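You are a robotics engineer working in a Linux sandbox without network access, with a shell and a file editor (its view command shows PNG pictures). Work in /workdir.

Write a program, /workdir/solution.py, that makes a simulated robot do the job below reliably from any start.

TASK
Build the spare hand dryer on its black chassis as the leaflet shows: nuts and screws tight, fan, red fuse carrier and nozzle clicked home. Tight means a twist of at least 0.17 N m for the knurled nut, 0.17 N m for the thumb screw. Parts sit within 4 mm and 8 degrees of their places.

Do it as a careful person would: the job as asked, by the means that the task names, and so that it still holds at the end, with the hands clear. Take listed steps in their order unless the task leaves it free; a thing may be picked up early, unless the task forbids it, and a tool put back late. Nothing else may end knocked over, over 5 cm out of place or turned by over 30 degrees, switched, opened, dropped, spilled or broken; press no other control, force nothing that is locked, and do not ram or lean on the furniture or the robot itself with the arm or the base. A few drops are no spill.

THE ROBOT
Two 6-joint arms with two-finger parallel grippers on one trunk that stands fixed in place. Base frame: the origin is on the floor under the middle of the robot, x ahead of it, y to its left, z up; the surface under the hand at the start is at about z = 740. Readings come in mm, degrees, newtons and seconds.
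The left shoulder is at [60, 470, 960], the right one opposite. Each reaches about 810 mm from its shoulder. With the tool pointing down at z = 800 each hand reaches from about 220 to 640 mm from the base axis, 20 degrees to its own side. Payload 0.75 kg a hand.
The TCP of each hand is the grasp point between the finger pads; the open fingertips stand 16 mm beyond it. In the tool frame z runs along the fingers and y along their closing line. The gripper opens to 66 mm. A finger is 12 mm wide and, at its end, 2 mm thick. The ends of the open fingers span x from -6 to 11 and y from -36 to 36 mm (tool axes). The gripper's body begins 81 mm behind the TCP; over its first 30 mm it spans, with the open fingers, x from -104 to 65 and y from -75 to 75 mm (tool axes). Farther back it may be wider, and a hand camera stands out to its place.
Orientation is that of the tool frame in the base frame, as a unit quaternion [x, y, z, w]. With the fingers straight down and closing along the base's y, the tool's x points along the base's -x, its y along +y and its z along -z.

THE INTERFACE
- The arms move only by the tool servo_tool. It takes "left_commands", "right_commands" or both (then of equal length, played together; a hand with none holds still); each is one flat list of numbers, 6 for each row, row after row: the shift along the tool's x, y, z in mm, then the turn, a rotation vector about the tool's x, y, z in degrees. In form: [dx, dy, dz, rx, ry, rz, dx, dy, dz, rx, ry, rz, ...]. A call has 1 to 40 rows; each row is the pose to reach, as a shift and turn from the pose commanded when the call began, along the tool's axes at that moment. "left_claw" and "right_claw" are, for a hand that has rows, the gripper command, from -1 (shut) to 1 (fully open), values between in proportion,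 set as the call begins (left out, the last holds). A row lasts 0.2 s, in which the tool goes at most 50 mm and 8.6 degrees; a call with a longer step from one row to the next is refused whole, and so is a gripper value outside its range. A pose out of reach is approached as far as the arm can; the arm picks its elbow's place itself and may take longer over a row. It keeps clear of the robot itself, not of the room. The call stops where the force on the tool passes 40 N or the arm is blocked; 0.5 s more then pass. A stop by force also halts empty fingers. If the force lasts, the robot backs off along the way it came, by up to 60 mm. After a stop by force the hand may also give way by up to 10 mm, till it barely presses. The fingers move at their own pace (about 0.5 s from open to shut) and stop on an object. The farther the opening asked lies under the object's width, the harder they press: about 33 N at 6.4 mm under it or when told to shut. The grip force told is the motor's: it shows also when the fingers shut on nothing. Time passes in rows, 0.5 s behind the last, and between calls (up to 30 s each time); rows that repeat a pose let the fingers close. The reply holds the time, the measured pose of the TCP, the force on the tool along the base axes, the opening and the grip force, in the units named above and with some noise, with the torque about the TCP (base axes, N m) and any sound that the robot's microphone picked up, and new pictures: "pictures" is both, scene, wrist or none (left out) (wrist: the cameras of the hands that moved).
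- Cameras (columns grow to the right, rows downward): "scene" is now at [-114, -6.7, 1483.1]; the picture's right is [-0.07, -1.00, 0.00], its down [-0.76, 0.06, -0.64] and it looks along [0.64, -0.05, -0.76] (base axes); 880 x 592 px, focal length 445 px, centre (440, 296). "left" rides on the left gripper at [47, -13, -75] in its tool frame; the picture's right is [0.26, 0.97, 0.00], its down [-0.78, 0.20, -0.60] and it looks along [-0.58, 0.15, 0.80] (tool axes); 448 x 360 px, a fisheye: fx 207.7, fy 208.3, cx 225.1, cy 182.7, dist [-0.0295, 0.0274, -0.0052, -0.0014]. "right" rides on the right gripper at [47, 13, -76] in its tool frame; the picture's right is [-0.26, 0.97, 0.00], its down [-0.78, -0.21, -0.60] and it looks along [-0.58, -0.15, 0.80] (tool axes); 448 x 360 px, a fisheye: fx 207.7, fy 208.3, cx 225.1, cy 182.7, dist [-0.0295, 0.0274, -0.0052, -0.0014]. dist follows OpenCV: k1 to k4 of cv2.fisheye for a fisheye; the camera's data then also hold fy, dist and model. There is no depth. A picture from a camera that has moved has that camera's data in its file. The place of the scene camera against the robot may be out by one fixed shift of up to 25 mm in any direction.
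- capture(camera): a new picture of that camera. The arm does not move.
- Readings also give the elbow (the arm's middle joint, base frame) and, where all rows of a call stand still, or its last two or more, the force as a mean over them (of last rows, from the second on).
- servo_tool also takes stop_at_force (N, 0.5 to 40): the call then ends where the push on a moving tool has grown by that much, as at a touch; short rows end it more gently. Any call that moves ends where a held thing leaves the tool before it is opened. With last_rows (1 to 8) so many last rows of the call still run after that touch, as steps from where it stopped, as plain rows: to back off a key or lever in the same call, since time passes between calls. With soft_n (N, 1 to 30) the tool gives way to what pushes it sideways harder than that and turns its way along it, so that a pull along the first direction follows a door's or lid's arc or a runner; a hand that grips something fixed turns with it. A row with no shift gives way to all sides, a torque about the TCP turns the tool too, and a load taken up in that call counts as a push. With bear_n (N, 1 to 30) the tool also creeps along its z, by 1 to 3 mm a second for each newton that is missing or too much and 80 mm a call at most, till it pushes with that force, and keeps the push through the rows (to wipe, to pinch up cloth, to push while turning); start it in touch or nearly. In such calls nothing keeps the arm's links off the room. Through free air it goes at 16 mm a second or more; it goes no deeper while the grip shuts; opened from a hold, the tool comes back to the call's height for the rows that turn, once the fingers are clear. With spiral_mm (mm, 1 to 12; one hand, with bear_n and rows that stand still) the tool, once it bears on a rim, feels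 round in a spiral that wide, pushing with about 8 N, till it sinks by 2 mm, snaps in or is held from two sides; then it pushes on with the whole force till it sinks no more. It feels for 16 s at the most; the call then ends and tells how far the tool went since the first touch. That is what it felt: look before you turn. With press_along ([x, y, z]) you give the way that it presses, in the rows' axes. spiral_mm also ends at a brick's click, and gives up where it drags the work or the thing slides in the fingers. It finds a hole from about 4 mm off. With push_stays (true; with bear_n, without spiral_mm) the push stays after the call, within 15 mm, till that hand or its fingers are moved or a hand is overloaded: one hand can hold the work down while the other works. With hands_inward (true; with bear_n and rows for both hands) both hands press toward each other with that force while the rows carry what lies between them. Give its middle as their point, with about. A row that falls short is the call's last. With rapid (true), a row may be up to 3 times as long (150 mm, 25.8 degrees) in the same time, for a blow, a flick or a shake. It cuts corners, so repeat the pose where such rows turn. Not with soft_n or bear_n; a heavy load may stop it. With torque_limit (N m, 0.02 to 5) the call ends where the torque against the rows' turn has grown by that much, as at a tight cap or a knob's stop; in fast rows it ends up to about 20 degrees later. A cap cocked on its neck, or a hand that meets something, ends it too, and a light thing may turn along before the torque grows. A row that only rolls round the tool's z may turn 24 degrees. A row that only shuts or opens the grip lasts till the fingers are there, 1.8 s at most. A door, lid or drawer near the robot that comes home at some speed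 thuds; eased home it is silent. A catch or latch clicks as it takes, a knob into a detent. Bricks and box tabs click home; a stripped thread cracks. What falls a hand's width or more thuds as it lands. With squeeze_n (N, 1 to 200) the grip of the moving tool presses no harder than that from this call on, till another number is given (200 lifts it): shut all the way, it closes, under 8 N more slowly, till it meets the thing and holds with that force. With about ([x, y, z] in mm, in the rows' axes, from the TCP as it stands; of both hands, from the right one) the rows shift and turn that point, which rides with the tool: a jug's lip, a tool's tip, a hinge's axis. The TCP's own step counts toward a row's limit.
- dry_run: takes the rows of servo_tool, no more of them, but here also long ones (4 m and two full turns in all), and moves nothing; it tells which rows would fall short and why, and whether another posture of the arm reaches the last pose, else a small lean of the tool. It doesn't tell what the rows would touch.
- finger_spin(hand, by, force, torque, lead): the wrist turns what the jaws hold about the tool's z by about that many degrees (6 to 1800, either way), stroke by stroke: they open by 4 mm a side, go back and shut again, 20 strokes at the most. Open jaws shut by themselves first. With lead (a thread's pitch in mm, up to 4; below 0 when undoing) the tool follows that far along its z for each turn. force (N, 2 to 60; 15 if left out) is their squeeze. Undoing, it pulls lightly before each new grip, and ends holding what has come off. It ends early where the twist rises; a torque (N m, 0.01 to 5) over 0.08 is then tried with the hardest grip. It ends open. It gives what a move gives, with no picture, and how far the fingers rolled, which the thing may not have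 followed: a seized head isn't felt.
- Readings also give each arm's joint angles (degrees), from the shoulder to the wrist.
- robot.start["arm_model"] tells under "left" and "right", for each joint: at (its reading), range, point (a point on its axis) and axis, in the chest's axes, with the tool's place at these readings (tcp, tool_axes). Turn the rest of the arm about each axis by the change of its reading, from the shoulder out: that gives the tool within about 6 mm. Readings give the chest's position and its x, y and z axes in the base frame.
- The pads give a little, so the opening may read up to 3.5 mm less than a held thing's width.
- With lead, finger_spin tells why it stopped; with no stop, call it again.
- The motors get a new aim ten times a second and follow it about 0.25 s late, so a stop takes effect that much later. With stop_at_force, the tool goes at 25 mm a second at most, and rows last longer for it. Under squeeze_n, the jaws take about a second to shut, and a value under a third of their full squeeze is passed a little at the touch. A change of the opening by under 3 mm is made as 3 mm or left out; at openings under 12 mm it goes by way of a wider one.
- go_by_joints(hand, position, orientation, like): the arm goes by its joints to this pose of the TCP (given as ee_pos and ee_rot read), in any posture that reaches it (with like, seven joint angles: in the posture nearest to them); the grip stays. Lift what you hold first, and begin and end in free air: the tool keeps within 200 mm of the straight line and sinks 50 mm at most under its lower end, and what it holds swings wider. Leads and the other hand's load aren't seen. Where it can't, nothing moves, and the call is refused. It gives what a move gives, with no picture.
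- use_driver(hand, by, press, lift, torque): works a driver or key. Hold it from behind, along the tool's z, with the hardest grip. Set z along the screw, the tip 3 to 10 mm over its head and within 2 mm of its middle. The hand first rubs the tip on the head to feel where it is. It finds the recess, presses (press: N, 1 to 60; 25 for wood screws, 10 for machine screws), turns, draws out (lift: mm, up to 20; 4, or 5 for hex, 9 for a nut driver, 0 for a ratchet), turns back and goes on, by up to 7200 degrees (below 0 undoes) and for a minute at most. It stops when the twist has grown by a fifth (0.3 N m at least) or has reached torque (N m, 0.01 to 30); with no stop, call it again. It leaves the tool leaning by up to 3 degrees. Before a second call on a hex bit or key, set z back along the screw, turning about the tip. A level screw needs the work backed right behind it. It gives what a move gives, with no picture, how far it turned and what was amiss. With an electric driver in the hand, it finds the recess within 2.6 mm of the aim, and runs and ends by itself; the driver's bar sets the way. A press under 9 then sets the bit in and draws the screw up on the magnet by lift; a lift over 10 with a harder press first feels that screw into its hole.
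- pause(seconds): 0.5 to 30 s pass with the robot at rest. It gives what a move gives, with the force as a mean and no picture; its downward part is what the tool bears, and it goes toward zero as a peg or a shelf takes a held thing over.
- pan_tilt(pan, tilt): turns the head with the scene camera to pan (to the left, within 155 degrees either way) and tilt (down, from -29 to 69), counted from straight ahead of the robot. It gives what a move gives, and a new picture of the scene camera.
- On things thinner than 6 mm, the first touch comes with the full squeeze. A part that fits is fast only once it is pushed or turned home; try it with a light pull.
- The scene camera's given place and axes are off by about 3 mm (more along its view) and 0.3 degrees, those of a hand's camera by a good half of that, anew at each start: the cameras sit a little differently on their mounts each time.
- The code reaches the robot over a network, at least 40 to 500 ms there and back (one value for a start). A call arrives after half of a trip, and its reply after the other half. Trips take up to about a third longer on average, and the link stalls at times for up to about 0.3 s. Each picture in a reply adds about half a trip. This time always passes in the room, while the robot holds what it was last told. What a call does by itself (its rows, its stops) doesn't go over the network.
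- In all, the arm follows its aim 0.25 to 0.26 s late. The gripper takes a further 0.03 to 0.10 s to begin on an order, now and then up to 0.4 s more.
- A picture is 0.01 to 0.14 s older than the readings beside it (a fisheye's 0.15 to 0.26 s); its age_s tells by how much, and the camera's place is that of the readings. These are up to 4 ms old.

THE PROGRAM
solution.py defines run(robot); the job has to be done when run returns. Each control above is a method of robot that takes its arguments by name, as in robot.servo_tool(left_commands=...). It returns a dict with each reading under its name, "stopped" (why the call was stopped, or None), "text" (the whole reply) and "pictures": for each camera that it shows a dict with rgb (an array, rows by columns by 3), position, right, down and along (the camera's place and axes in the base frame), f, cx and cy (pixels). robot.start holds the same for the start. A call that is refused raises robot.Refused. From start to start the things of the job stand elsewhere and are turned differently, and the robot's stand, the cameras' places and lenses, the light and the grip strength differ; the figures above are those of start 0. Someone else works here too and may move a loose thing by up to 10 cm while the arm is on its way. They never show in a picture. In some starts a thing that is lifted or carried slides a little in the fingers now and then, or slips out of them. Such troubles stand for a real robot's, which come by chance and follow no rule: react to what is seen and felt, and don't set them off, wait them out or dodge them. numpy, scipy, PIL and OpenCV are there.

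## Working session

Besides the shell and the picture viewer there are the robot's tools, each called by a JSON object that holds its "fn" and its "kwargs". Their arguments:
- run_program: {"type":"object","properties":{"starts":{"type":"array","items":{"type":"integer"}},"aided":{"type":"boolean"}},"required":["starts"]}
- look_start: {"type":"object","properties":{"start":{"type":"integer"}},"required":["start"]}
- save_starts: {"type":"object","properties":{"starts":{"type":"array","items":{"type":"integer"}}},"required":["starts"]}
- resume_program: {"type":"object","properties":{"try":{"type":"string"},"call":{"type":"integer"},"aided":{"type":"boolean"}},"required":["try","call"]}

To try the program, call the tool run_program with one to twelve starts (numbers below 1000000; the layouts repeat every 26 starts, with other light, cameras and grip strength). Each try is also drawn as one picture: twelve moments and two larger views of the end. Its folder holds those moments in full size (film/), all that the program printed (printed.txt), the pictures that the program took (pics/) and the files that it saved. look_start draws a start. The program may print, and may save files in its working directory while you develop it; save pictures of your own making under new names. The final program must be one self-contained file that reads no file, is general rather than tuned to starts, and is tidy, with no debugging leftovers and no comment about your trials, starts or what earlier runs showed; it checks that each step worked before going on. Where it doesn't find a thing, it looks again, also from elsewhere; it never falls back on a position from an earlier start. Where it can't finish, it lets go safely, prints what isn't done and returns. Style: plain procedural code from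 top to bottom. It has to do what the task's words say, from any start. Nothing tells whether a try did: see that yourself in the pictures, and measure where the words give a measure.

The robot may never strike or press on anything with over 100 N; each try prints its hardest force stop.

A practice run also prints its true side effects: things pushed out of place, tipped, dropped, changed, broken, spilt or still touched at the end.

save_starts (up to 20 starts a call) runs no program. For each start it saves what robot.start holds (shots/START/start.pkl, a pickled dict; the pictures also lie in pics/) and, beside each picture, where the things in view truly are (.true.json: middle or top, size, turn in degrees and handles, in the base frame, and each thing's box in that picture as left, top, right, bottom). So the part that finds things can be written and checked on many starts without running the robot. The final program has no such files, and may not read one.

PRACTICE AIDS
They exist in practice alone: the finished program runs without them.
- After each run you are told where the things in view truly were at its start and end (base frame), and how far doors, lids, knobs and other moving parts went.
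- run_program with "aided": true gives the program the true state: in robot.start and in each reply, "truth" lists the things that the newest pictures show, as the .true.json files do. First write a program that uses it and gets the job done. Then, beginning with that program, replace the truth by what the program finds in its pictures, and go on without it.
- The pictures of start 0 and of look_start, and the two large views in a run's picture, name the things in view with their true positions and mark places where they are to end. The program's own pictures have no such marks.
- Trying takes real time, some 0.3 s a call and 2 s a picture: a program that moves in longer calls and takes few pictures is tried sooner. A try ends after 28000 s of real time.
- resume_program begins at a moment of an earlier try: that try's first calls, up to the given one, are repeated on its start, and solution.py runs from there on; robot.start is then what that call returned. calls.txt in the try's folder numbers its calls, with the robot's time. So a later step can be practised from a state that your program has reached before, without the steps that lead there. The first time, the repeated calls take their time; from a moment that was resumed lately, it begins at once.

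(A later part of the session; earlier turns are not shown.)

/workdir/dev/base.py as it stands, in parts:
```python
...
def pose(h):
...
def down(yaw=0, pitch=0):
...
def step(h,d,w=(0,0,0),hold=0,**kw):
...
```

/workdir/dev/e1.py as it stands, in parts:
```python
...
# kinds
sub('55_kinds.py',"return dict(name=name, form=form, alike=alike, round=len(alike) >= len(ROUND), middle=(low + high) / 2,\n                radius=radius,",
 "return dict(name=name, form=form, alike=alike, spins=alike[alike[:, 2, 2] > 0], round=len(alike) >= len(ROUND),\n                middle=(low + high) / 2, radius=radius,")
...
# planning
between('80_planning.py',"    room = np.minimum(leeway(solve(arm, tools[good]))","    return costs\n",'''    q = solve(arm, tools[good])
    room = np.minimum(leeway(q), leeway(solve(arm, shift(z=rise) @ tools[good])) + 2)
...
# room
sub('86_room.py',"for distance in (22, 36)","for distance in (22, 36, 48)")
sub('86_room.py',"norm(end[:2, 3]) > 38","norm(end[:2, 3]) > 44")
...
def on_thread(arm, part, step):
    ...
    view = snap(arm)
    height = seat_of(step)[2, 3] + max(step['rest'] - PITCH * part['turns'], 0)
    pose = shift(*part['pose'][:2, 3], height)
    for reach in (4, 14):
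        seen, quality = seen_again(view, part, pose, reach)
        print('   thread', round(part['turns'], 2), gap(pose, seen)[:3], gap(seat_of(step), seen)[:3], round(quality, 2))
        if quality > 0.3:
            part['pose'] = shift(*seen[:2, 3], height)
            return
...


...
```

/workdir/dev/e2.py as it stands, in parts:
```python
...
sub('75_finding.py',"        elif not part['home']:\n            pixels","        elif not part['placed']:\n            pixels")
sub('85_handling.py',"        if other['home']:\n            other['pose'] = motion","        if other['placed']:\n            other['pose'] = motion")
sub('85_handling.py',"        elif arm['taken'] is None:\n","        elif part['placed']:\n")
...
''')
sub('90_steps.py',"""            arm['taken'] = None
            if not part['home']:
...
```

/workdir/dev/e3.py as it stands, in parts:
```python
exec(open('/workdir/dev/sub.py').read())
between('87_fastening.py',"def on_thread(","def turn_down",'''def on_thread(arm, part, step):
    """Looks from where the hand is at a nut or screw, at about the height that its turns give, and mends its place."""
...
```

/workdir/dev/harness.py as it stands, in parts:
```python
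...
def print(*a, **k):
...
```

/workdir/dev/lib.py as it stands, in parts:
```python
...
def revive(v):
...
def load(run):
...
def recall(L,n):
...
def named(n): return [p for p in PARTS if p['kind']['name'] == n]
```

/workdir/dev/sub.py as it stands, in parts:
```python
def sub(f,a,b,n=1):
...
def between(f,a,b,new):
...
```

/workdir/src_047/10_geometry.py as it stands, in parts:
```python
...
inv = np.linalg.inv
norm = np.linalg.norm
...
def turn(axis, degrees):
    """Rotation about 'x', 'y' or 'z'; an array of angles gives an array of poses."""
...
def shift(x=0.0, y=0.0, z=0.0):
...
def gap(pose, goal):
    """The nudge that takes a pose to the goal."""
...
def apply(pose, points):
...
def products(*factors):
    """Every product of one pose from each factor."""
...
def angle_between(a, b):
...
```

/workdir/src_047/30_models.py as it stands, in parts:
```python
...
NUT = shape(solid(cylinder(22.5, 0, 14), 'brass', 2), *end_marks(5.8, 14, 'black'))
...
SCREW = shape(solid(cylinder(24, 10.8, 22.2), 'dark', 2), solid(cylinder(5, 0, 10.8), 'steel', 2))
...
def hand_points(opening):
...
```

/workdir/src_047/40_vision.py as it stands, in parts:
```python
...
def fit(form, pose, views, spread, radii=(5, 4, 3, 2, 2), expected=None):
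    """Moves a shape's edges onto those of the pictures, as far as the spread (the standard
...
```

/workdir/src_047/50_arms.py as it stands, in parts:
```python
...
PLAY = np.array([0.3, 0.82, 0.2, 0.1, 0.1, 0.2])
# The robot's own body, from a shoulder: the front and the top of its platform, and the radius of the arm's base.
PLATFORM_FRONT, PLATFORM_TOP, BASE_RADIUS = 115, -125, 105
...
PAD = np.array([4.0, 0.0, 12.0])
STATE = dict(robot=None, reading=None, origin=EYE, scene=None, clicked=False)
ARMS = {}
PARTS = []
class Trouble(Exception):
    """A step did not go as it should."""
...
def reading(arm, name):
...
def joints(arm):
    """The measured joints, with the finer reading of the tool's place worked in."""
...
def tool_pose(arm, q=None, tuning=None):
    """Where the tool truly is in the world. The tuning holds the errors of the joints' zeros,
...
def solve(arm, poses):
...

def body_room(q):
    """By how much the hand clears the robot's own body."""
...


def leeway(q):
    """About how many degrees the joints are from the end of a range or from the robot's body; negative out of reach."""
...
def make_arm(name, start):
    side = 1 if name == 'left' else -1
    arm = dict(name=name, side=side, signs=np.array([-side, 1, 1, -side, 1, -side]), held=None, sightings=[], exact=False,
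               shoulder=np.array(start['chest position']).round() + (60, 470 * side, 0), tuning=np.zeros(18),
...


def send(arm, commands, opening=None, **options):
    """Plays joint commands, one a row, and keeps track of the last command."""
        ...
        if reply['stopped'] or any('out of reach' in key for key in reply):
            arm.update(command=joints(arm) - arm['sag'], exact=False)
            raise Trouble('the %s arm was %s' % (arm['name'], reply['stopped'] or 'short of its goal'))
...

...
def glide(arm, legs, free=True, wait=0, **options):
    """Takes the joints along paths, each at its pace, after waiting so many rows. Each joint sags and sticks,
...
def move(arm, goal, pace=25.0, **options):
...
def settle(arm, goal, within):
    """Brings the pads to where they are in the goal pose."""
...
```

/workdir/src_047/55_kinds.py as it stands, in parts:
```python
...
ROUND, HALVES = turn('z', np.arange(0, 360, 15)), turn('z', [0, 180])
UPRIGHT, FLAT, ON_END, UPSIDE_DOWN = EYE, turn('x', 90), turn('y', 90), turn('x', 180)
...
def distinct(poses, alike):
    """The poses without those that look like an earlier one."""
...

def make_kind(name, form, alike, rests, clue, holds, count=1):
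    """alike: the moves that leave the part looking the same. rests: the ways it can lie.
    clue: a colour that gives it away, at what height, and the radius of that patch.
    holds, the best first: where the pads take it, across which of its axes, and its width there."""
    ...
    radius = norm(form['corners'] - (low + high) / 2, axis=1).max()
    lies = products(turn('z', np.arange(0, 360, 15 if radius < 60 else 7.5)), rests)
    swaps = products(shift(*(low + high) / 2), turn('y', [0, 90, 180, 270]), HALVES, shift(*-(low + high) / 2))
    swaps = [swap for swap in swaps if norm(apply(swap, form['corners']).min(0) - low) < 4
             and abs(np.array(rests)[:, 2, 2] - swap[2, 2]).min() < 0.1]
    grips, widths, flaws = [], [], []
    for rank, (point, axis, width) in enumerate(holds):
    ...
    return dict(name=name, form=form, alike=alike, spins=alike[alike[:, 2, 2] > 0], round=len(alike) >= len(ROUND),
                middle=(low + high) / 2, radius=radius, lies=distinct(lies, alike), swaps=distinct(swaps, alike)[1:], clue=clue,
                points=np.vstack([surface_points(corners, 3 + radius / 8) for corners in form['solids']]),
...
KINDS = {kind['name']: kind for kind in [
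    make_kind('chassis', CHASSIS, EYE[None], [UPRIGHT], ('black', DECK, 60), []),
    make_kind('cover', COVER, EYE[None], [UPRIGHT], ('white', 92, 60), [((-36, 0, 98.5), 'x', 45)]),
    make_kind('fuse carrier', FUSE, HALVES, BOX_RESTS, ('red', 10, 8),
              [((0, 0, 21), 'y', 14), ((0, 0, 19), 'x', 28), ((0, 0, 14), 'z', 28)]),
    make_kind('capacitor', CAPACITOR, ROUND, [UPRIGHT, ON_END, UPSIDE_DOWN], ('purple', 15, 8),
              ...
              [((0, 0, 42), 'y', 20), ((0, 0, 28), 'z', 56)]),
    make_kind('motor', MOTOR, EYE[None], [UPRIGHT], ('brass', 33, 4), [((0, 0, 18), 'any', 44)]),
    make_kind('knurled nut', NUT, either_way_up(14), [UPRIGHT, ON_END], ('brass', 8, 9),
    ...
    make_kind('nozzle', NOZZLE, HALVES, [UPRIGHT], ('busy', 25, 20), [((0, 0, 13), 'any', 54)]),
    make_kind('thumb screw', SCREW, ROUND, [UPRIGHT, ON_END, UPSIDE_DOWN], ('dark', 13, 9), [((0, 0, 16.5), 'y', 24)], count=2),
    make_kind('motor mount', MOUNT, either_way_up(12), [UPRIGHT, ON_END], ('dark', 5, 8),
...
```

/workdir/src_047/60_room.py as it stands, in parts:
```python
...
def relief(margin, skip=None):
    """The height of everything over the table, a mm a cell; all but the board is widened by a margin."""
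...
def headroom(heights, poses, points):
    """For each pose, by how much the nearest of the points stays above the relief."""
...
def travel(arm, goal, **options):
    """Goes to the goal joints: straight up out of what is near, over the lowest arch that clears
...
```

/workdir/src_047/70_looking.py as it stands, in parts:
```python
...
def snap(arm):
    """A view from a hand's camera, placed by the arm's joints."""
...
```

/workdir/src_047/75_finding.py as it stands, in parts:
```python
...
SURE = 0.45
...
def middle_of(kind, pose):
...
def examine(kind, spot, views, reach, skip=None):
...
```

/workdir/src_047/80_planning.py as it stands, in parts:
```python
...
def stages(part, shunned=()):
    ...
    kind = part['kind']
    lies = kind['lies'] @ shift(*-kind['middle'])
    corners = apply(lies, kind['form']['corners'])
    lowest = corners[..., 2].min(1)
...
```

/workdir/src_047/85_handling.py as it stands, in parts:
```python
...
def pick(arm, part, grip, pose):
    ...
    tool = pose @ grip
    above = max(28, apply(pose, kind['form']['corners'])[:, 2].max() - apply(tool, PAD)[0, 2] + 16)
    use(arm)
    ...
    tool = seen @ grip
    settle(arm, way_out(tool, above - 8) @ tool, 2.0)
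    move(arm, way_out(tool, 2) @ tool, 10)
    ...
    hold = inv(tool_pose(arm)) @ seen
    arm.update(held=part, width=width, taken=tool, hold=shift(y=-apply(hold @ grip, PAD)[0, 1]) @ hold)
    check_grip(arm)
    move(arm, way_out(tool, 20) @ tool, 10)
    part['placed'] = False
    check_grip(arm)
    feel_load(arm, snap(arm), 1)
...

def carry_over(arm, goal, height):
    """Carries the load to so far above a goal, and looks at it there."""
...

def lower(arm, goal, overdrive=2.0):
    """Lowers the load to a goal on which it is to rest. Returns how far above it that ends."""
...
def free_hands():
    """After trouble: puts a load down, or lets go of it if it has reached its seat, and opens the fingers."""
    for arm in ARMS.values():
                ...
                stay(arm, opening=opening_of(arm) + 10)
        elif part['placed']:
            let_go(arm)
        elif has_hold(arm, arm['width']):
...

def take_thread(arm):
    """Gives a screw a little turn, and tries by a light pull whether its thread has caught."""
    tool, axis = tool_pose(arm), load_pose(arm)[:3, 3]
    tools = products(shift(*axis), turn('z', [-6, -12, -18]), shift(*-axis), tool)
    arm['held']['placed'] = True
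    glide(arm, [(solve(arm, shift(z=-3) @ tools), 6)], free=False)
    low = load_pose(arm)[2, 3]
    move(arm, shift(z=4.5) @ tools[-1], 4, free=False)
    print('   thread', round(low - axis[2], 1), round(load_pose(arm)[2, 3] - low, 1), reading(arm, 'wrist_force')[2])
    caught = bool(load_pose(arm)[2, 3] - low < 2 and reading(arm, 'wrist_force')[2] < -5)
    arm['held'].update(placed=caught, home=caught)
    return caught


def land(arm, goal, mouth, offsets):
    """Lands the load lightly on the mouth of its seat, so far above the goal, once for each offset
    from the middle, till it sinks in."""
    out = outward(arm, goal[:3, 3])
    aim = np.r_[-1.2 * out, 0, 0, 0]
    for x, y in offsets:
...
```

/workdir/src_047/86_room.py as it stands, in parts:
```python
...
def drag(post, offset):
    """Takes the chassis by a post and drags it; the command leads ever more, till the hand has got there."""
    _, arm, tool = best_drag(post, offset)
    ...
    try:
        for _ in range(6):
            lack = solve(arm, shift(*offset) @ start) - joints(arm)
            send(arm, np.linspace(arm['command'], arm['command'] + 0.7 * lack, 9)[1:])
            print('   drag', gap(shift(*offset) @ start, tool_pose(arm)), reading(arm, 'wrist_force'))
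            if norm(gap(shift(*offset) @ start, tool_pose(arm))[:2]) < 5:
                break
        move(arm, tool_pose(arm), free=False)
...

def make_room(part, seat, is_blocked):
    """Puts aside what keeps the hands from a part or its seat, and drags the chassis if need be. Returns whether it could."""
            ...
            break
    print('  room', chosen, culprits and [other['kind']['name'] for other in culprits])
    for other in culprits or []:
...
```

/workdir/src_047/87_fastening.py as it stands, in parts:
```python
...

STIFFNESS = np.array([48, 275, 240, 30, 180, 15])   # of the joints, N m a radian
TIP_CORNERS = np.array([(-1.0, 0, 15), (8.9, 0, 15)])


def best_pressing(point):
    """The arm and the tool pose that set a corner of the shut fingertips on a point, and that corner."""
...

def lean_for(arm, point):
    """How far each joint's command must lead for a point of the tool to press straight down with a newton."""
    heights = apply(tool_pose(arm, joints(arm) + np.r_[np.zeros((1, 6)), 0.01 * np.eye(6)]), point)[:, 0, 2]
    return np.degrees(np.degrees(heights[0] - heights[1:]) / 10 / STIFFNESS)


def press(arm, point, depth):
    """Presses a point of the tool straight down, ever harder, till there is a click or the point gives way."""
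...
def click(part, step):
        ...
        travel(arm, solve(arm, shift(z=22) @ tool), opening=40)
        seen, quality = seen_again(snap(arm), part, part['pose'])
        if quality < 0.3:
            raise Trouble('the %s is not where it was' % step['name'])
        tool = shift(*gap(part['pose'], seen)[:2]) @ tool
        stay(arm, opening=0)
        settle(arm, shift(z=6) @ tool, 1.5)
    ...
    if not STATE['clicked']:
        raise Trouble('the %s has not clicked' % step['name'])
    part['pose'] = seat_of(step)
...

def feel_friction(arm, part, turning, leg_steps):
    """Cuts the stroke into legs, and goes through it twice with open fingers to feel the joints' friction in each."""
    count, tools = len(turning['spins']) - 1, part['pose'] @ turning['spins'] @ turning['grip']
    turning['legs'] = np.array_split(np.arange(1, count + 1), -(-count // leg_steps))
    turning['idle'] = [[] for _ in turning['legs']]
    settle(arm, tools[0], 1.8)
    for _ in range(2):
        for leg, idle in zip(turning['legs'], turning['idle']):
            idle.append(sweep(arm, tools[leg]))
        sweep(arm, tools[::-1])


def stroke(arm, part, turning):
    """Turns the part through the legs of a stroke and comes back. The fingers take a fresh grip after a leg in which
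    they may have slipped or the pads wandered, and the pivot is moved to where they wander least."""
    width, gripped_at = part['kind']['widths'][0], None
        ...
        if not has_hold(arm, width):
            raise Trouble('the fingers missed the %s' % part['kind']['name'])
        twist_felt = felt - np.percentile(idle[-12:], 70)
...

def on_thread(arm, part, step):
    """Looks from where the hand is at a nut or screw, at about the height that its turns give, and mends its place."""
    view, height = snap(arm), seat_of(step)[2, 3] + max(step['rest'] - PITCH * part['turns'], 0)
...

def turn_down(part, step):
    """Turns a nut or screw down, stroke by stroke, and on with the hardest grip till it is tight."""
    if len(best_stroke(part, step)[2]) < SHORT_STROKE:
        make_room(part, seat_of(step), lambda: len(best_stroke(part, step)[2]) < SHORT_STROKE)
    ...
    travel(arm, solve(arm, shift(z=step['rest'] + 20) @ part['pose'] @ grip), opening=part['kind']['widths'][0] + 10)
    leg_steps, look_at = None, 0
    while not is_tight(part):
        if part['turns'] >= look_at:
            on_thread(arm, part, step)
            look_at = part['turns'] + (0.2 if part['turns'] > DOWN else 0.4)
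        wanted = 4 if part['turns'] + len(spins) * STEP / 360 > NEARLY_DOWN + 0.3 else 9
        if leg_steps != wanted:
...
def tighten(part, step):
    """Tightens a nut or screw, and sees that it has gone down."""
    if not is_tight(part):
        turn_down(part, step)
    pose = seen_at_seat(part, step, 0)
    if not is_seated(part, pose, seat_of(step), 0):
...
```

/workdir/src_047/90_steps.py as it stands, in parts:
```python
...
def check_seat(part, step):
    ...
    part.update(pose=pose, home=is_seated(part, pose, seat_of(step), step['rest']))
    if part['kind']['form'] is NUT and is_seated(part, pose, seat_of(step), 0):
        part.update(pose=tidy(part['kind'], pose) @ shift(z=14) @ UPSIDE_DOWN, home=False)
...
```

```bash
cd /workdir; cat > dev/e48.py <<'E'
exec(open('/workdir/dev/sub.py').read())
# kinds: ways to be found, apart from ways to be set down
sub('55_kinds.py','def make_kind(name, form, alike, rests, clue, holds, count=1):\n    """alike: the moves that leave the part looking the same. rests: the ways it can lie.\n',
 'def make_kind(name, form, alike, rests, clue, holds, count=1, others=()):\n    """alike: the moves that leave the part looking the same.\n    rests: the ways it can be set down. others: further ways in which it may be found.\n')
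sub('55_kinds.py',"    lies = products(turn('z', np.arange(0, 360, 15 if radius < 60 else 7.5)), rests)\n",
 "    headings = turn('z', np.arange(0, 360, 15 if radius < 60 else 7.5))\n    stands, lies = [distinct(products(headings, ways), alike) for ways in (rests, [*rests, *others])]\n")
sub('55_kinds.py',"    swaps = [swap for swap in swaps if norm(apply(swap, form['corners']).min(0) - low) < 4\n             and abs(np.array(rests)[:, 2, 2] - swap[2, 2]).min() < 0.1]\n",
 "    swaps = [swap for swap in swaps if norm(apply(swap, form['corners']).min(0) - low) < 4 and abs(lies[:, 2, 2] - swap[2, 2]).min() < 0.1]\n")
sub('55_kinds.py',"middle=(low + high) / 2, radius=radius, lies=distinct(lies, alike), swaps","middle=(low + high) / 2, radius=radius, stands=stands, lies=lies, swaps")
sub('55_kinds.py',"[((0, 0, 18), 'any', 44)]),","[((0, 0, 18), 'any', 44)], others=turn('x', [90, -90])),")
sub('55_kinds.py',"    make_kind('thumb screw', SCREW, ROUND, [UPRIGHT, ON_END, UPSIDE_DOWN], ('dark', 13, 9), [((0, 0, 16.5), 'y', 24)], count=2),",
 "    make_kind('thumb screw', SCREW, ROUND, [turn('y', 47), ON_END, UPSIDE_DOWN], ('dark', 13, 9),\n              [((0, 0, 16.5), 'y', 24)], count=2, others=[UPRIGHT]),")
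sub('80_planning.py',"    lies = kind['lies'] @ shift(*-kind['middle'])\n","    lies = kind['stands'] @ shift(*-kind['middle'])\n")
# arms
sub('50_arms.py',"held=None, sightings=[], exact=False,","held=None, sightings=[], exact=False, stops=0,")
sub('50_arms.py',"arm.update(command=joints(arm) - arm['sag'], exact=False)","arm.update(command=joints(arm) - arm['sag'], exact=False, stops=arm['stops'] + 1)")
between('87_fastening.py','def lean_for','def press(','')
sub('87_fastening.py',"STIFFNESS = np.array([48, 275, 240, 30, 180, 15])   # of the joints, N m a radian\n","")
sub('50_arms.py',"# The robot's own body,","STIFFNESS = np.array([48, 275, 240, 30, 180, 15])   # N m a radian\n# The robot's own body,")
sub('50_arms.py',"def body_room(q):",'''def lean_for(arm, point):
    """How far each joint's command must lead for a point of the tool to press straight down with a newton."""
    heights = apply(tool_pose(arm, joints(arm) + np.r_[np.zeros((1, 6)), 0.01 * np.eye(6)]), point)[:, 0, 2]
    return np.degrees(np.degrees(heights[0] - heights[1:]) / 10 / STIFFNESS)


def body_room(q):''')
# handling
sub('85_handling.py',"above = max(28, apply(pose, kind['form']['corners'])[:, 2].max() - apply(tool, PAD)[0, 2] + 16)","above = max(30, apply(pose, kind['form']['corners'])[:, 2].max() - apply(tool, PAD)[0, 2] + 22)")
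sub('85_handling.py',"way_out(tool, above - 8)","way_out(tool, above - 10)")
sub('85_handling.py',"arm.update(held=part, width=width, taken=tool, hold","arm.update(held=part, width=width, taken=tool, stops=0, hold")
sub('85_handling.py',"    part['placed'] = False\n    check_grip(arm)","    part.update(placed=False, turns=0)\n    check_grip(arm)")
between('85_handling.py','def carry_over','def lower(','''def check_room(arm, goal, height):
    """Makes sure that the hand can bring its load, as that is held now, to a goal from so far above."""
    tool = goal @ inv(arm['hold'])
    room = headroom(relief(0, arm['held']), tool[None], hand_points(opening_of(arm)))[0]
    if room < -6 or leeway(solve(arm, shift(z=height) @ tool)) < -4.5:
        raise Trouble('the hand cannot get there with the %s held so' % arm['held']['kind']['name'])


def carry_over(arm, goal, height):
    """Carries the load to so far above a goal, and looks at it there."""
    check_room(arm, goal, height)
    travel(arm, solve(arm, shift(z=height) @ goal @ inv(arm['hold'])))
    check_grip(arm)
    view = snap(arm)
    feel_load(arm, view, 0.4)
    check_room(arm, goal, height)
    return view


''')
sub('85_handling.py','or lets go of it if it has reached its seat, and opens','or lets go of it if it has reached its seat or is stuck, and opens')
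sub('85_handling.py',"        elif part['placed']:\n","        elif part['placed'] or arm['stops'] > 1:\n")
between('85_handling.py','def take_thread','def land(','''def take_thread(arm):
    """Gives a screw a little turn, and pulls till it rises, or till the force shows that its thread has caught."""
    tool, axis = tool_pose(arm), load_pose(arm)[:3, 3]
    tools = products(shift(*axis), turn('z', [-6, -12, -18]), shift(*-axis), tool)
    arm['held']['placed'] = True
    glide(arm, [(solve(arm, shift(z=-3) @ tools), 6)], free=False)
    low = load_pose(arm)[2, 3]
    move(arm, shift(z=4.5) @ tools[-1], 4, free=False)
    for _ in range(6):
        caught = bool(load_pose(arm)[2, 3] - low < 3.5)
        print('   pull', round(low - axis[2], 1), round(load_pose(arm)[2, 3] - low, 1), reading(arm, 'wrist_force')[2])
        if not caught or reading(arm, 'wrist_force')[2] < -8.5:
            break
        send(arm, [arm['command'] - 2 * lean_for(arm, PAD)] * 2)
    arm['held'].update(placed=caught, home=caught)
    return caught


''')
# fastening
sub('87_fastening.py',"def best_pressing(point):",'''def spot_of(arm, part, step, expected, reach):
    """The place at which the hand's camera sees a part that is at its seat. A shiny part may mirror
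    the dark hand; it is then placed by what it sits on."""
    view, height = snap(arm), gap(seat_of(step), expected)[2]
    seen, quality = seen_again(view, part, expected, reach)
    if quality < SURE:
        seen = shift(z=height) @ sight(view, named(step['base'])[0]) @ step['seat']
    else:
        seen = fit(part['kind']['form'], seen, [view], [3, 3, 2, 0.3, 0.3, 1], (3, 2, 2, 2), expected)[0]
    print('   spot', round(part['turns'], 2), gap(expected, seen)[:3], gap(seat_of(step), seen)[:3], round(quality, 2))
    return seen[:3, 3]


def best_pressing(point):''')
sub('87_fastening.py','''        seen, quality = seen_again(snap(arm), part, part['pose'])
        if quality < 0.3:
            raise Trouble('the %s is not where it was' % step['name'])
        tool = shift(*gap(part['pose'], seen)[:2]) @ tool
''','''        expected = part['pose']
        tool = shift(*(spot_of(arm, part, step, expected, 6) - expected[:3, 3])[:2]) @ tool
''')
sub('87_fastening.py',"        raise Trouble('the %s has not clicked'","        part['home'] = False\n        raise Trouble('the %s has not clicked'")
between('87_fastening.py','def feel_friction','def stroke(','''def feel_friction(arm, part, turning, leg_steps):
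    """Cuts the stroke into legs, and goes through it twice above the part to feel the joints' friction in each."""
    count, tools = len(turning['spins']) - 1, shift(z=18) @ part['pose'] @ turning['spins'] @ turning['grip']
    turning['legs'] = np.array_split(np.arange(1, count + 1), -(-count // leg_steps))
    turning['idle'] = [[] for _ in turning['legs']]
    settle(arm, tools[0], 1.8)
    for _ in range(2):
        for leg, idle in zip(turning['legs'], turning['idle']):
            idle.append(sweep(arm, tools[leg]))
        sweep(arm, tools[::-1])
    settle(arm, shift(z=-4) @ tools[0], 1.8)
    move(arm, shift(z=-17) @ tools[0], 5)


''')
sub('87_fastening.py',"            raise Trouble('the fingers missed the %s'","            part['home'] = part['turns'] > 1\n            raise Trouble('the fingers missed the %s'")
between('87_fastening.py','def on_thread','def turn_down','')
sub('87_fastening.py','and on with the hardest grip till it is tight."""','and on with the hardest grip till it is tight.\n    The strokes make the work creep: the hand aims against that, and leaves off if it has crept far."""')
sub('87_fastening.py','''    leg_steps, look_at = None, 0
''','''    leg_steps, look_at, spots = None, 0, []
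''')
sub('87_fastening.py','''            on_thread(arm, part, step)
''','''            height = seat_of(step)[2, 3] + max(step['rest'] - PITCH * part['turns'], 0)
            spots.append(spot_of(arm, part, step, shift(*part['pose'][:2, 3], height), 10))
            crept = (spots[-1] - spots[0]) * (1, 1, 0)
            if norm(crept) > 10:
                break
            part['pose'] = shift(*spots[-1] - crept / max(2.5, norm(crept) / 2.2))
''')
sub('87_fastening.py','''    if not is_tight(part):
        turn_down(part, step)
''','''    while not is_tight(part):
        turn_down(part, step)
        if not is_tight(part):
            find_work()
''')
sub('90_steps.py',"if part['kind']['form'] is NUT and is_seated","if part['kind']['form'] is NUT and not part['turns'] and is_seated")
# room
sub('86_room.py','"""Takes the chassis by a post and drags it; the command leads ever more, till the hand has got there."""','"""Takes the chassis by a post and drags it, bearing some of its weight; the command leads ever more,\n    till the hand has got there."""')
sub('86_room.py',"    try:\n        for _ in range(6):\n","    try:\n        send(arm, arm['command'] - np.linspace(3, 9, 3)[:, None] * lean_for(arm, PAD))\n        for _ in range(6):\n")
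sub('86_room.py',"            if norm(gap(shift(*offset) @ start, tool_pose(arm))[:2]) < 5:\n","            if norm(gap(shift(*offset) @ start, tool_pose(arm))[:2]) < 5 or abs(arm['command'] - joints(arm))[0] > 6.5:\n")
between('86_room.py','def make_room','    print(\'  room\'','''def best_clearing(others, is_blocked):
    """The fewest of the other parts that must go for a block to end, and the drag that it may take as well."""
    culprits, chosen = in_the_way(others, is_blocked), None
    for post, offset in DRAGS if culprits is None else []:
        def stays_blocked():
            return best_drag(post, offset)[0] >= NEVER or any(supposing(dragged(post, share * offset), is_blocked) for share in (1, 0.8))

        found = in_the_way(others, stays_blocked)
        if found is not None and (chosen is None or len(found) < len(culprits)):
            culprits, chosen = found, (post, offset)
        if culprits == []:
            break
    return culprits, chosen


def make_room(part, seat, is_blocked):
    """Puts aside what keeps the hands from a part or its seat, and drags the chassis if need be. Returns whether it could."""
    places = [part['pose'][:3, 3], seat[:3, 3]]
    others = [other for other in PARTS if not other['home'] and other is not part and other['flaws'].size
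              and min(norm(other['pose'][:3, 3] - place) for place in places) < 220 + other['kind']['radius']]
    culprits, chosen = best_clearing(others, is_blocked)
    if culprits and plan(culprits[0], shunned=places)[0] >= NEVER:
        culprits, chosen = best_clearing([other for other in others if plan(other, shunned=places)[0] < NEVER], is_blocked)
''')
E
python dev/e48.py; cat dev/sub.py; python - <<'E'
exec(open('/workdir/dev/lib.py').read())
for k in KINDS.values(): print(k['name'],len(k['stands']),len(k['lies']),len(k['swaps']),len(k['grips']))
L=load('047_start237')
for c,kw,r,t,n in L['log']:
    if n in (919,920,946,947,948,978,1019,1020): recall(L,n); print(n,(ARMS['left']['command']-joints(ARMS['left'])).round(1))
L=load('047_start254')
for c,kw,r,t,n in L['log']:
    if n in range(268,274): recall(L,n); print(n,[(a['command']-joints(a)).round(1) for a in ARMS.values()])
E
```

```text
def sub(f,a,b,n=1):
    f='/workdir/'+('src/' if f[0].isdigit() else '')+f; s=open(f).read(); assert a in s,(f,a); open(f,'w').write(s.replace(a,b) if n==0 else s.replace(a,b,n))
def between(f,a,b,new):
    f='/workdir/'+('src/' if f[0].isdigit() else '')+f; s=open(f).read(); i=s.index(a); j=s.index(b,i+1) if b else len(s); open(f,'w').write(s[:i]+new+s[j:])
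chassis 48 48 1 0
cover 48 48 1 50
fuse carrier 72 72 3 432
capacitor 26 26 1 288
air filter 72 72 3 576
sensor board 36 36 2 416
fan wheel 26 26 1 288
screw holder 12 12 0 0
heater cassette 72 72 1 288
motor 48 144 1 890
knurled nut 13 13 0 288
nozzle 12 12 0 1728
thumb screw 49 50 3 144
motor mount 13 13 0 288
919 [-3.1  0.4 -2.3 -0.7 -0.1 -0.2]
920 [-5.8  0.2 -2.  -1.5 -0.6 -0.2]
946 [-2.  -0.1 -1.2 -0.4 -0.4 -0.8]
947 [-4.   0.  -1.3 -1.4 -1.1 -0.3]
948 [-5.7 -0.1 -0.9 -2.1 -0.7  0. ]
978 [-7.4 -0.3 -0.3 -2.4 -0.9  0.6]
1019 [-6.2 -0.4 -0.3 -1.9 -0.4  0.1]
1020 [-7.2 -0.6  0.2 -2.3  0.1  0.3]
268 [array([ 0. , -0.2, -0.8,  0.1,  0.1,  0.1]), array([ 1. , -1.5,  1. ,  0.6,  0.5,  0.2])]
269 [array([ 0. , -0.2, -0.8,  0.1,  0.1,  0.1]), array([ 1.9, -1.5,  0.7,  1. ,  1.3, -0. ])]
270 [array([ 0. , -0.2, -0.8,  0.1,  0.1,  0.1]), array([ 2.5, -1.2,  0.2,  0.9,  1.4,  0.1])]
271 [array([ 0. , -0.2, -0.8,  0.1,  0.1,  0.1]), array([ 2.9, -1. , -0.1,  1.1,  1.2,  0.1])]
272 [array([ 0. , -0.2, -0.8,  0.1,  0.1,  0.1]), array([ 3.2, -0.9, -0.3,  1.2,  0.9, -0.1])]
273 [array([ 0. , -0.2, -0.8,  0.1,  0.1,  0.1]), array([ 3. , -0.7, -0.5,  1.1,  0.1, -0.1])]
```

```bash
cd /workdir; python - <<'E'
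exec(open('/workdir/dev/sub.py').read())
sub('86_room.py'," or abs(arm['command'] - joints(arm))[0] > 6.5:",":")
sub('86_room.py','''            lack = solve(arm, shift(*offset) @ start) - joints(arm)
            send(arm, np.linspace(arm['command'], arm['command'] + 0.7 * lack, 9)[1:])
''','''            lead = arm['command'] - joints(arm) + 0.7 * (solve(arm, shift(*offset) @ start) - joints(arm))
            send(arm, np.linspace(arm['command'], joints(arm) + np.clip(lead, -6.5, 6.5), 9)[1:])
''')
E
cat > dev/i1.py <<'E'
exec(open('/workdir/dev/lib.py').read())
import re
names=sys.argv[2].split(',')
for d in sorted(glob.glob('/workdir/runs/'+sys.argv[1]+'*')):
    run=os.path.basename(d); jobs=[]
    for l in open(d+'/debug.txt'):
        m=re.match(r' *(\d+) +inspect ([a-z ]+) \[(.*?)\] (\d) ([-\d.]+) ([-\d.]+)',l)
        if m and m[2] in names: jobs.append((int(m[1]),m[2],np.array(m[3].split(),float),int(m[4]),m[5],m[6]))
    L=load(run); V=[v for v in L['views'] if v['tag']=='inspect']
    for n,name,spot,k,q0,m0 in jobs[:int(sys.argv[3]) if len(sys.argv)>3 else 99]:
        recall(L,n-1); vs=[revive(v) for v in V if v['call']<=n][-k:]; kind=KINDS[name]
        ps=[p for p in named(name) if not p['home']]
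        part=min(ps,key=lambda p: 30 if p['pose'] is None else norm(middle_of(kind,p['pose'])-spot))
        t=time.time(); q,m,pose=examine(kind,spot,vs,9+kind['radius']/6,part)
        tr=[x for v in vs for x in v['truth'] or [] if x['name'].endswith(name)]
        mid=middle_of(kind,pose)+STATE['origin'][:3,3]
        x=min(tr,key=lambda x:norm(x['centre']-mid)) if tr else None
        print(run[-3:],n,name,k,'was',q0,m0,'now %.2f %.2f'%(q,m),'tilt %.0f'%angle_between(pose[:3,2],(0,0,1)),'true',x and x['tilt'],x and (x['centre']-mid).round(),'%.0fs'%(time.time()-t),flush=True)
E
(python dev/i1.py 047 "thumb screw" > /tmp/i1a.txt 2>&1 &) ; python dev/i1.py 047 motor 3 > /tmp/i1b.txt 2>&1; cat /tmp/i1a.txt /tmp/i1b.txt
```

```text
237 119 thumb screw 2 was 1.03 0.5 now 1.05 0.56 tilt 1 true 0 [ 7. -4.  3.] 1s
237 145 thumb screw 2 was 1.17 0.61 now 1.17 0.47 tilt 0 true 0 [ 5. -5.  4.] 0s
240 124 thumb screw 2 was 1.22 0.69 now 1.23 0.55 tilt 0 true 0 [ 1. -4.  4.] 0s
240 139 thumb screw 2 was 1.14 0.2 now 1.14 0.18 tilt 90 true 90 [ 1. -5.  4.] 1s
242 150 thumb screw 2 was 1.35 0.62 now 1.35 0.32 tilt 0 true 0 [14. -5.  6.] 0s
242 160 thumb screw 2 was 0.73 0.18 now 0.72 0.17 tilt 1 true 0 [15. -5.  5.] 1s
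242 822 thumb screw 2 was 1.25 0.33 now 1.23 0.33 tilt 4 true 0 [14. -5.  6.] 1s
242 1023 thumb screw 2 was 0.55 0.09 now 0.55 0.00 tilt 41 true 46 [ 18. -11.   3.] 1s
242 1025 thumb screw 3 was 0.45 0.15 now 0.53 0.03 tilt 33 true 46 [ 18. -10.   4.] 1s
242 1360 thumb screw 2 was 0.59 0.23 now 1.09 0.37 tilt 47 true 46 [15. -6.  5.] 0s
242 1397 thumb screw 2 was 0.68 0.21 now 1.18 0.36 tilt 47 true 46 [15. -6.  5.] 0s
242 1507 thumb screw 2 was 0.96 0.7 now 0.96 0.56 tilt 180 true 180 [15. -5.  6.] 0s
247 122 thumb screw 2 was 1.4 0.82 now 1.40 0.48 tilt 0 true 0 [17.  4.  6.] 0s
247 139 thumb screw 2 was 1.1 0.81 now 1.10 0.38 tilt 0 true 0 [17.  4.  5.] 0s
248 133 thumb screw 2 was 1.49 0.77 now 1.48 0.60 tilt 0 true 0 [ 3. -5.  4.] 0s
248 143 thumb screw 2 was 0.83 0.14 now 0.82 0.15 tilt 3 true 0 [ 4. -4.  5.] 1s
251 139 thumb screw 2 was 1.16 0.52 now 1.16 0.30 tilt 3 true 0 [12. -2.  5.] 1s
251 149 thumb screw 2 was 1.02 0.48 now 1.03 0.24 tilt 2 true 0 [11. -2.  6.] 1s
253 113 thumb screw 2 was 1.2 0.32 now 1.17 0.33 tilt 7 true 0 [13. -5.  4.] 1s
253 141 thumb screw 2 was 1.45 0.28 now 1.45 0.18 tilt 6 true 0 [11. -6.  5.] 1s
254 121 thumb screw 2 was 1.12 0.52 now 1.12 0.34 tilt 0 true 0 [18. -3.  5.] 0s
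254 142 thumb screw 2 was 0.94 0.22 now 0.94 0.22 tilt 3 true 0 [18. -3.  5.] 1s
255 134 thumb screw 2 was 1.31 0.5 now 1.31 0.30 tilt 0 true 0 [17.  3.  6.] 0s
255 144 thumb screw 2 was 0.92 0.58 now 0.92 0.24 tilt 0 true 0 [17.  4.  6.] 0s
255 989 thumb screw 2 was 1.0 0.62 now 1.00 0.43 tilt 0 true 0 [18.  3.  6.] 0s
256 135 thumb screw 2 was 1.03 0.08 now 1.04 0.02 tilt 44 true 90 [ 2. -5.  8.] 1s
256 138 thumb screw 3 was 1.15 0.15 now 1.13 0.06 tilt 36 true 90 [ 7. -5.  7.] 1s
256 147 thumb screw 2 was 0.84 0.25 now 0.81 0.28 tilt 3 true 0 [ 3. -2.  5.] 1s
258 123 thumb screw 2 was 1.15 0.39 now 1.19 0.25 tilt 1 true 0 [20. -8.  4.] 1s
258 138 thumb screw 2 was 1.03 0.49 now 1.04 0.49 tilt 1 true 0 [19. -7.  4.] 1s
258 1081 thumb screw 2 was 1.39 0.91 now 1.39 0.55 tilt 0 true 0 [19. -7.  4.] 0s
259 139 thumb screw 2 was 1.54 0.35 now 1.66 0.34 tilt 6 true 0 [4. 2. 3.] 1s
259 153 thumb screw 2 was 1.68 1.02 now 1.69 0.44 tilt 0 true 0 [3. 1. 3.] 0s
237 84 motor 2 was 0.52 0.17 now 0.51 0.17 tilt 20 true 20 [ 7. -6.  4.] 1s
237 264 motor 2 was 0.28 0.03 now 0.28 0.02 tilt 18 true 18 [ 7. -5.  5.] 1s
237 266 motor 3 was 0.38 0.06 now 0.38 0.06 tilt 18 true 18 [ 7. -5.  5.] 1s
240 71 motor 2 was 0.63 0.3 now 0.63 0.30 tilt 1 true 0 [ 0. -4.  4.] 1s
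242 120 motor 2 was 0.47 0.04 now 0.47 0.05 tilt 0 true 0 [16. -8.  6.] 1s
242 122 motor 3 was 0.44 0.14 now 0.44 0.15 tilt 0 true 0 [16. -7.  6.] 1s
242 124 motor 4 was 0.5 0.24 now 0.50 0.24 tilt 0 true 0 [15. -8.  6.] 2s
247 71 motor 2 was 0.56 0.17 now 0.55 0.17 tilt 0 true 0 [16.  5.  5.] 1s
248 91 motor 2 was 0.65 0.11 now 0.65 0.11 tilt 0 true 0 [ 3. -3.  2.] 1s
248 93 motor 3 was 0.67 0.12 now 0.67 0.13 tilt 0 true 0 [ 3. -3.  2.] 2s
251 104 motor 2 was 0.59 0.14 now 0.59 0.14 tilt 0 true 0 [10. -1.  6.] 1s
253 87 motor 2 was 0.55 0.3 now 0.55 0.30 tilt 1 true 0 [14. -7.  4.] 1s
253 372 motor 2 was 0.62 0.12 now 0.62 0.12 tilt 0 true 0 [12. -5.  5.] 1s
253 375 motor 3 was 0.54 0.22 now 0.54 0.22 tilt 0 true 0 [13. -5.  4.] 1s
254 83 motor 2 was 0.57 0.04 now 0.57 0.04 tilt 0 true 0 [18. -3.  6.] 1s
254 85 motor 3 was 0.55 0.09 now 0.55 0.08 tilt 0 true 0 [17. -3.  5.] 1s
254 87 motor 4 was 0.54 0.0 now 0.54 0.00 tilt 0 true 0 [17. -2.  6.] 1s
255 95 motor 2 was 0.58 0.06 now 0.58 0.05 tilt 1 true 0 [17.  4.  4.] 1s
255 97 motor 3 was 0.53 0.26 now 0.53 0.26 tilt 1 true 0 [17.  3.  4.] 1s
256 76 motor 2 was 0.62 0.06 now 0.62 0.06 tilt 0 true 0 [ 4. -3.  6.] 1s
256 78 motor 3 was 0.62 0.01 now 0.61 0.01 tilt 0 true 0 [ 4. -3.  6.] 1s
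256 80 motor 4 was 0.62 0.14 now 0.62 0.14 tilt 0 true 0 [ 4. -3.  5.] 1s
258 109 motor 2 was 0.68 0.07 now 0.68 0.07 tilt 0 true 0 [18. -7.  4.] 1s
258 111 motor 3 was 0.62 0.21 now 0.62 0.21 tilt 0 true 0 [18. -7.  3.] 2s
259 72 motor 2 was 0.73 0.06 now 0.73 0.06 tilt 0 true 0 [5. 2. 3.] 1s
259 74 motor 3 was 0.63 0.05 now 0.63 0.05 tilt 0 true 0 [4. 1. 3.] 1s
259 76 motor 4 was 0.62 0.23 now 0.62 0.23 tilt 0 true 0 [4. 1. 3.] 1s
```

```bash
cd /workdir; ls; wc -l src/*.py; ls dev; ls runs | tail -30
```

```text
ck
dev
pics
runs
shots
solution.py
src
src_042
src_046
src_047
start0
    79 src/10_geometry.py
   113 src/20_shapes.py
    87 src/30_models.py
   218 src/40_vision.py
   208 src/50_arms.py
    71 src/55_kinds.py
   126 src/60_room.py
   176 src/70_looking.py
   216 src/75_finding.py
   112 src/80_planning.py
   247 src/85_handling.py
   133 src/86_room.py
   202 src/87_fastening.py
   155 src/90_steps.py
  2143 total
a.py
an1.py
an10.py
an11.py
an2.py
an3.py
an3b.py
an4.py
an5.py
an6.py
an7.py
an8.py
an9.py
b1.py
b2.py
base.py
body.pkl
build.sh
ch.pkl
col.pkl
col.py
common.py
cv.py
e1.py
e2.py
e3.py
e48.py
edge0.py
fing.py
harness.py
i1.py
j.py
j1.py
lay.py
lg.py
lib.py
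m1.py
m2.py
mk.py
mk2.py
mk3.py
mk4.py
mk5.py
mock.py
mv.py
n1.py
p1.py
p2.py
p3.py
p4.py
p5.py
pa.py
q1.py
q2.py
q3.py
recal.py
rests.py
sg.py
show.py
show2.py
slips.py
st.py
sub.py
t.py
t1.py
t2.py
t3.py
t4.py
t5.py
t6.py
t7.py
true.pkl
tt.py
tw.py
tw2.py
tw3.py
v.py
vis0.py
w.py
w2.py
w3.py
x1.py
x2.py
x3.py
x4.py
x5.py
x6.py
x7.py
x8.py
x9.py
y1.py
y2.py
y3.py
y4.py
y5.py
y6.py
y7.py
042_start166
042_start188
042_start193
043_start133
044_start166
045_start166
046_start158
046_start209
046_start211
046_start213
046_start219
046_start221
046_start224
046_start228
046_start229
046_start230
046_start231
046_start233
047_start237
047_start240
047_start242
047_start247
047_start248
047_start251
047_start253
047_start254
047_start255
047_start256
047_start258
047_start259
```

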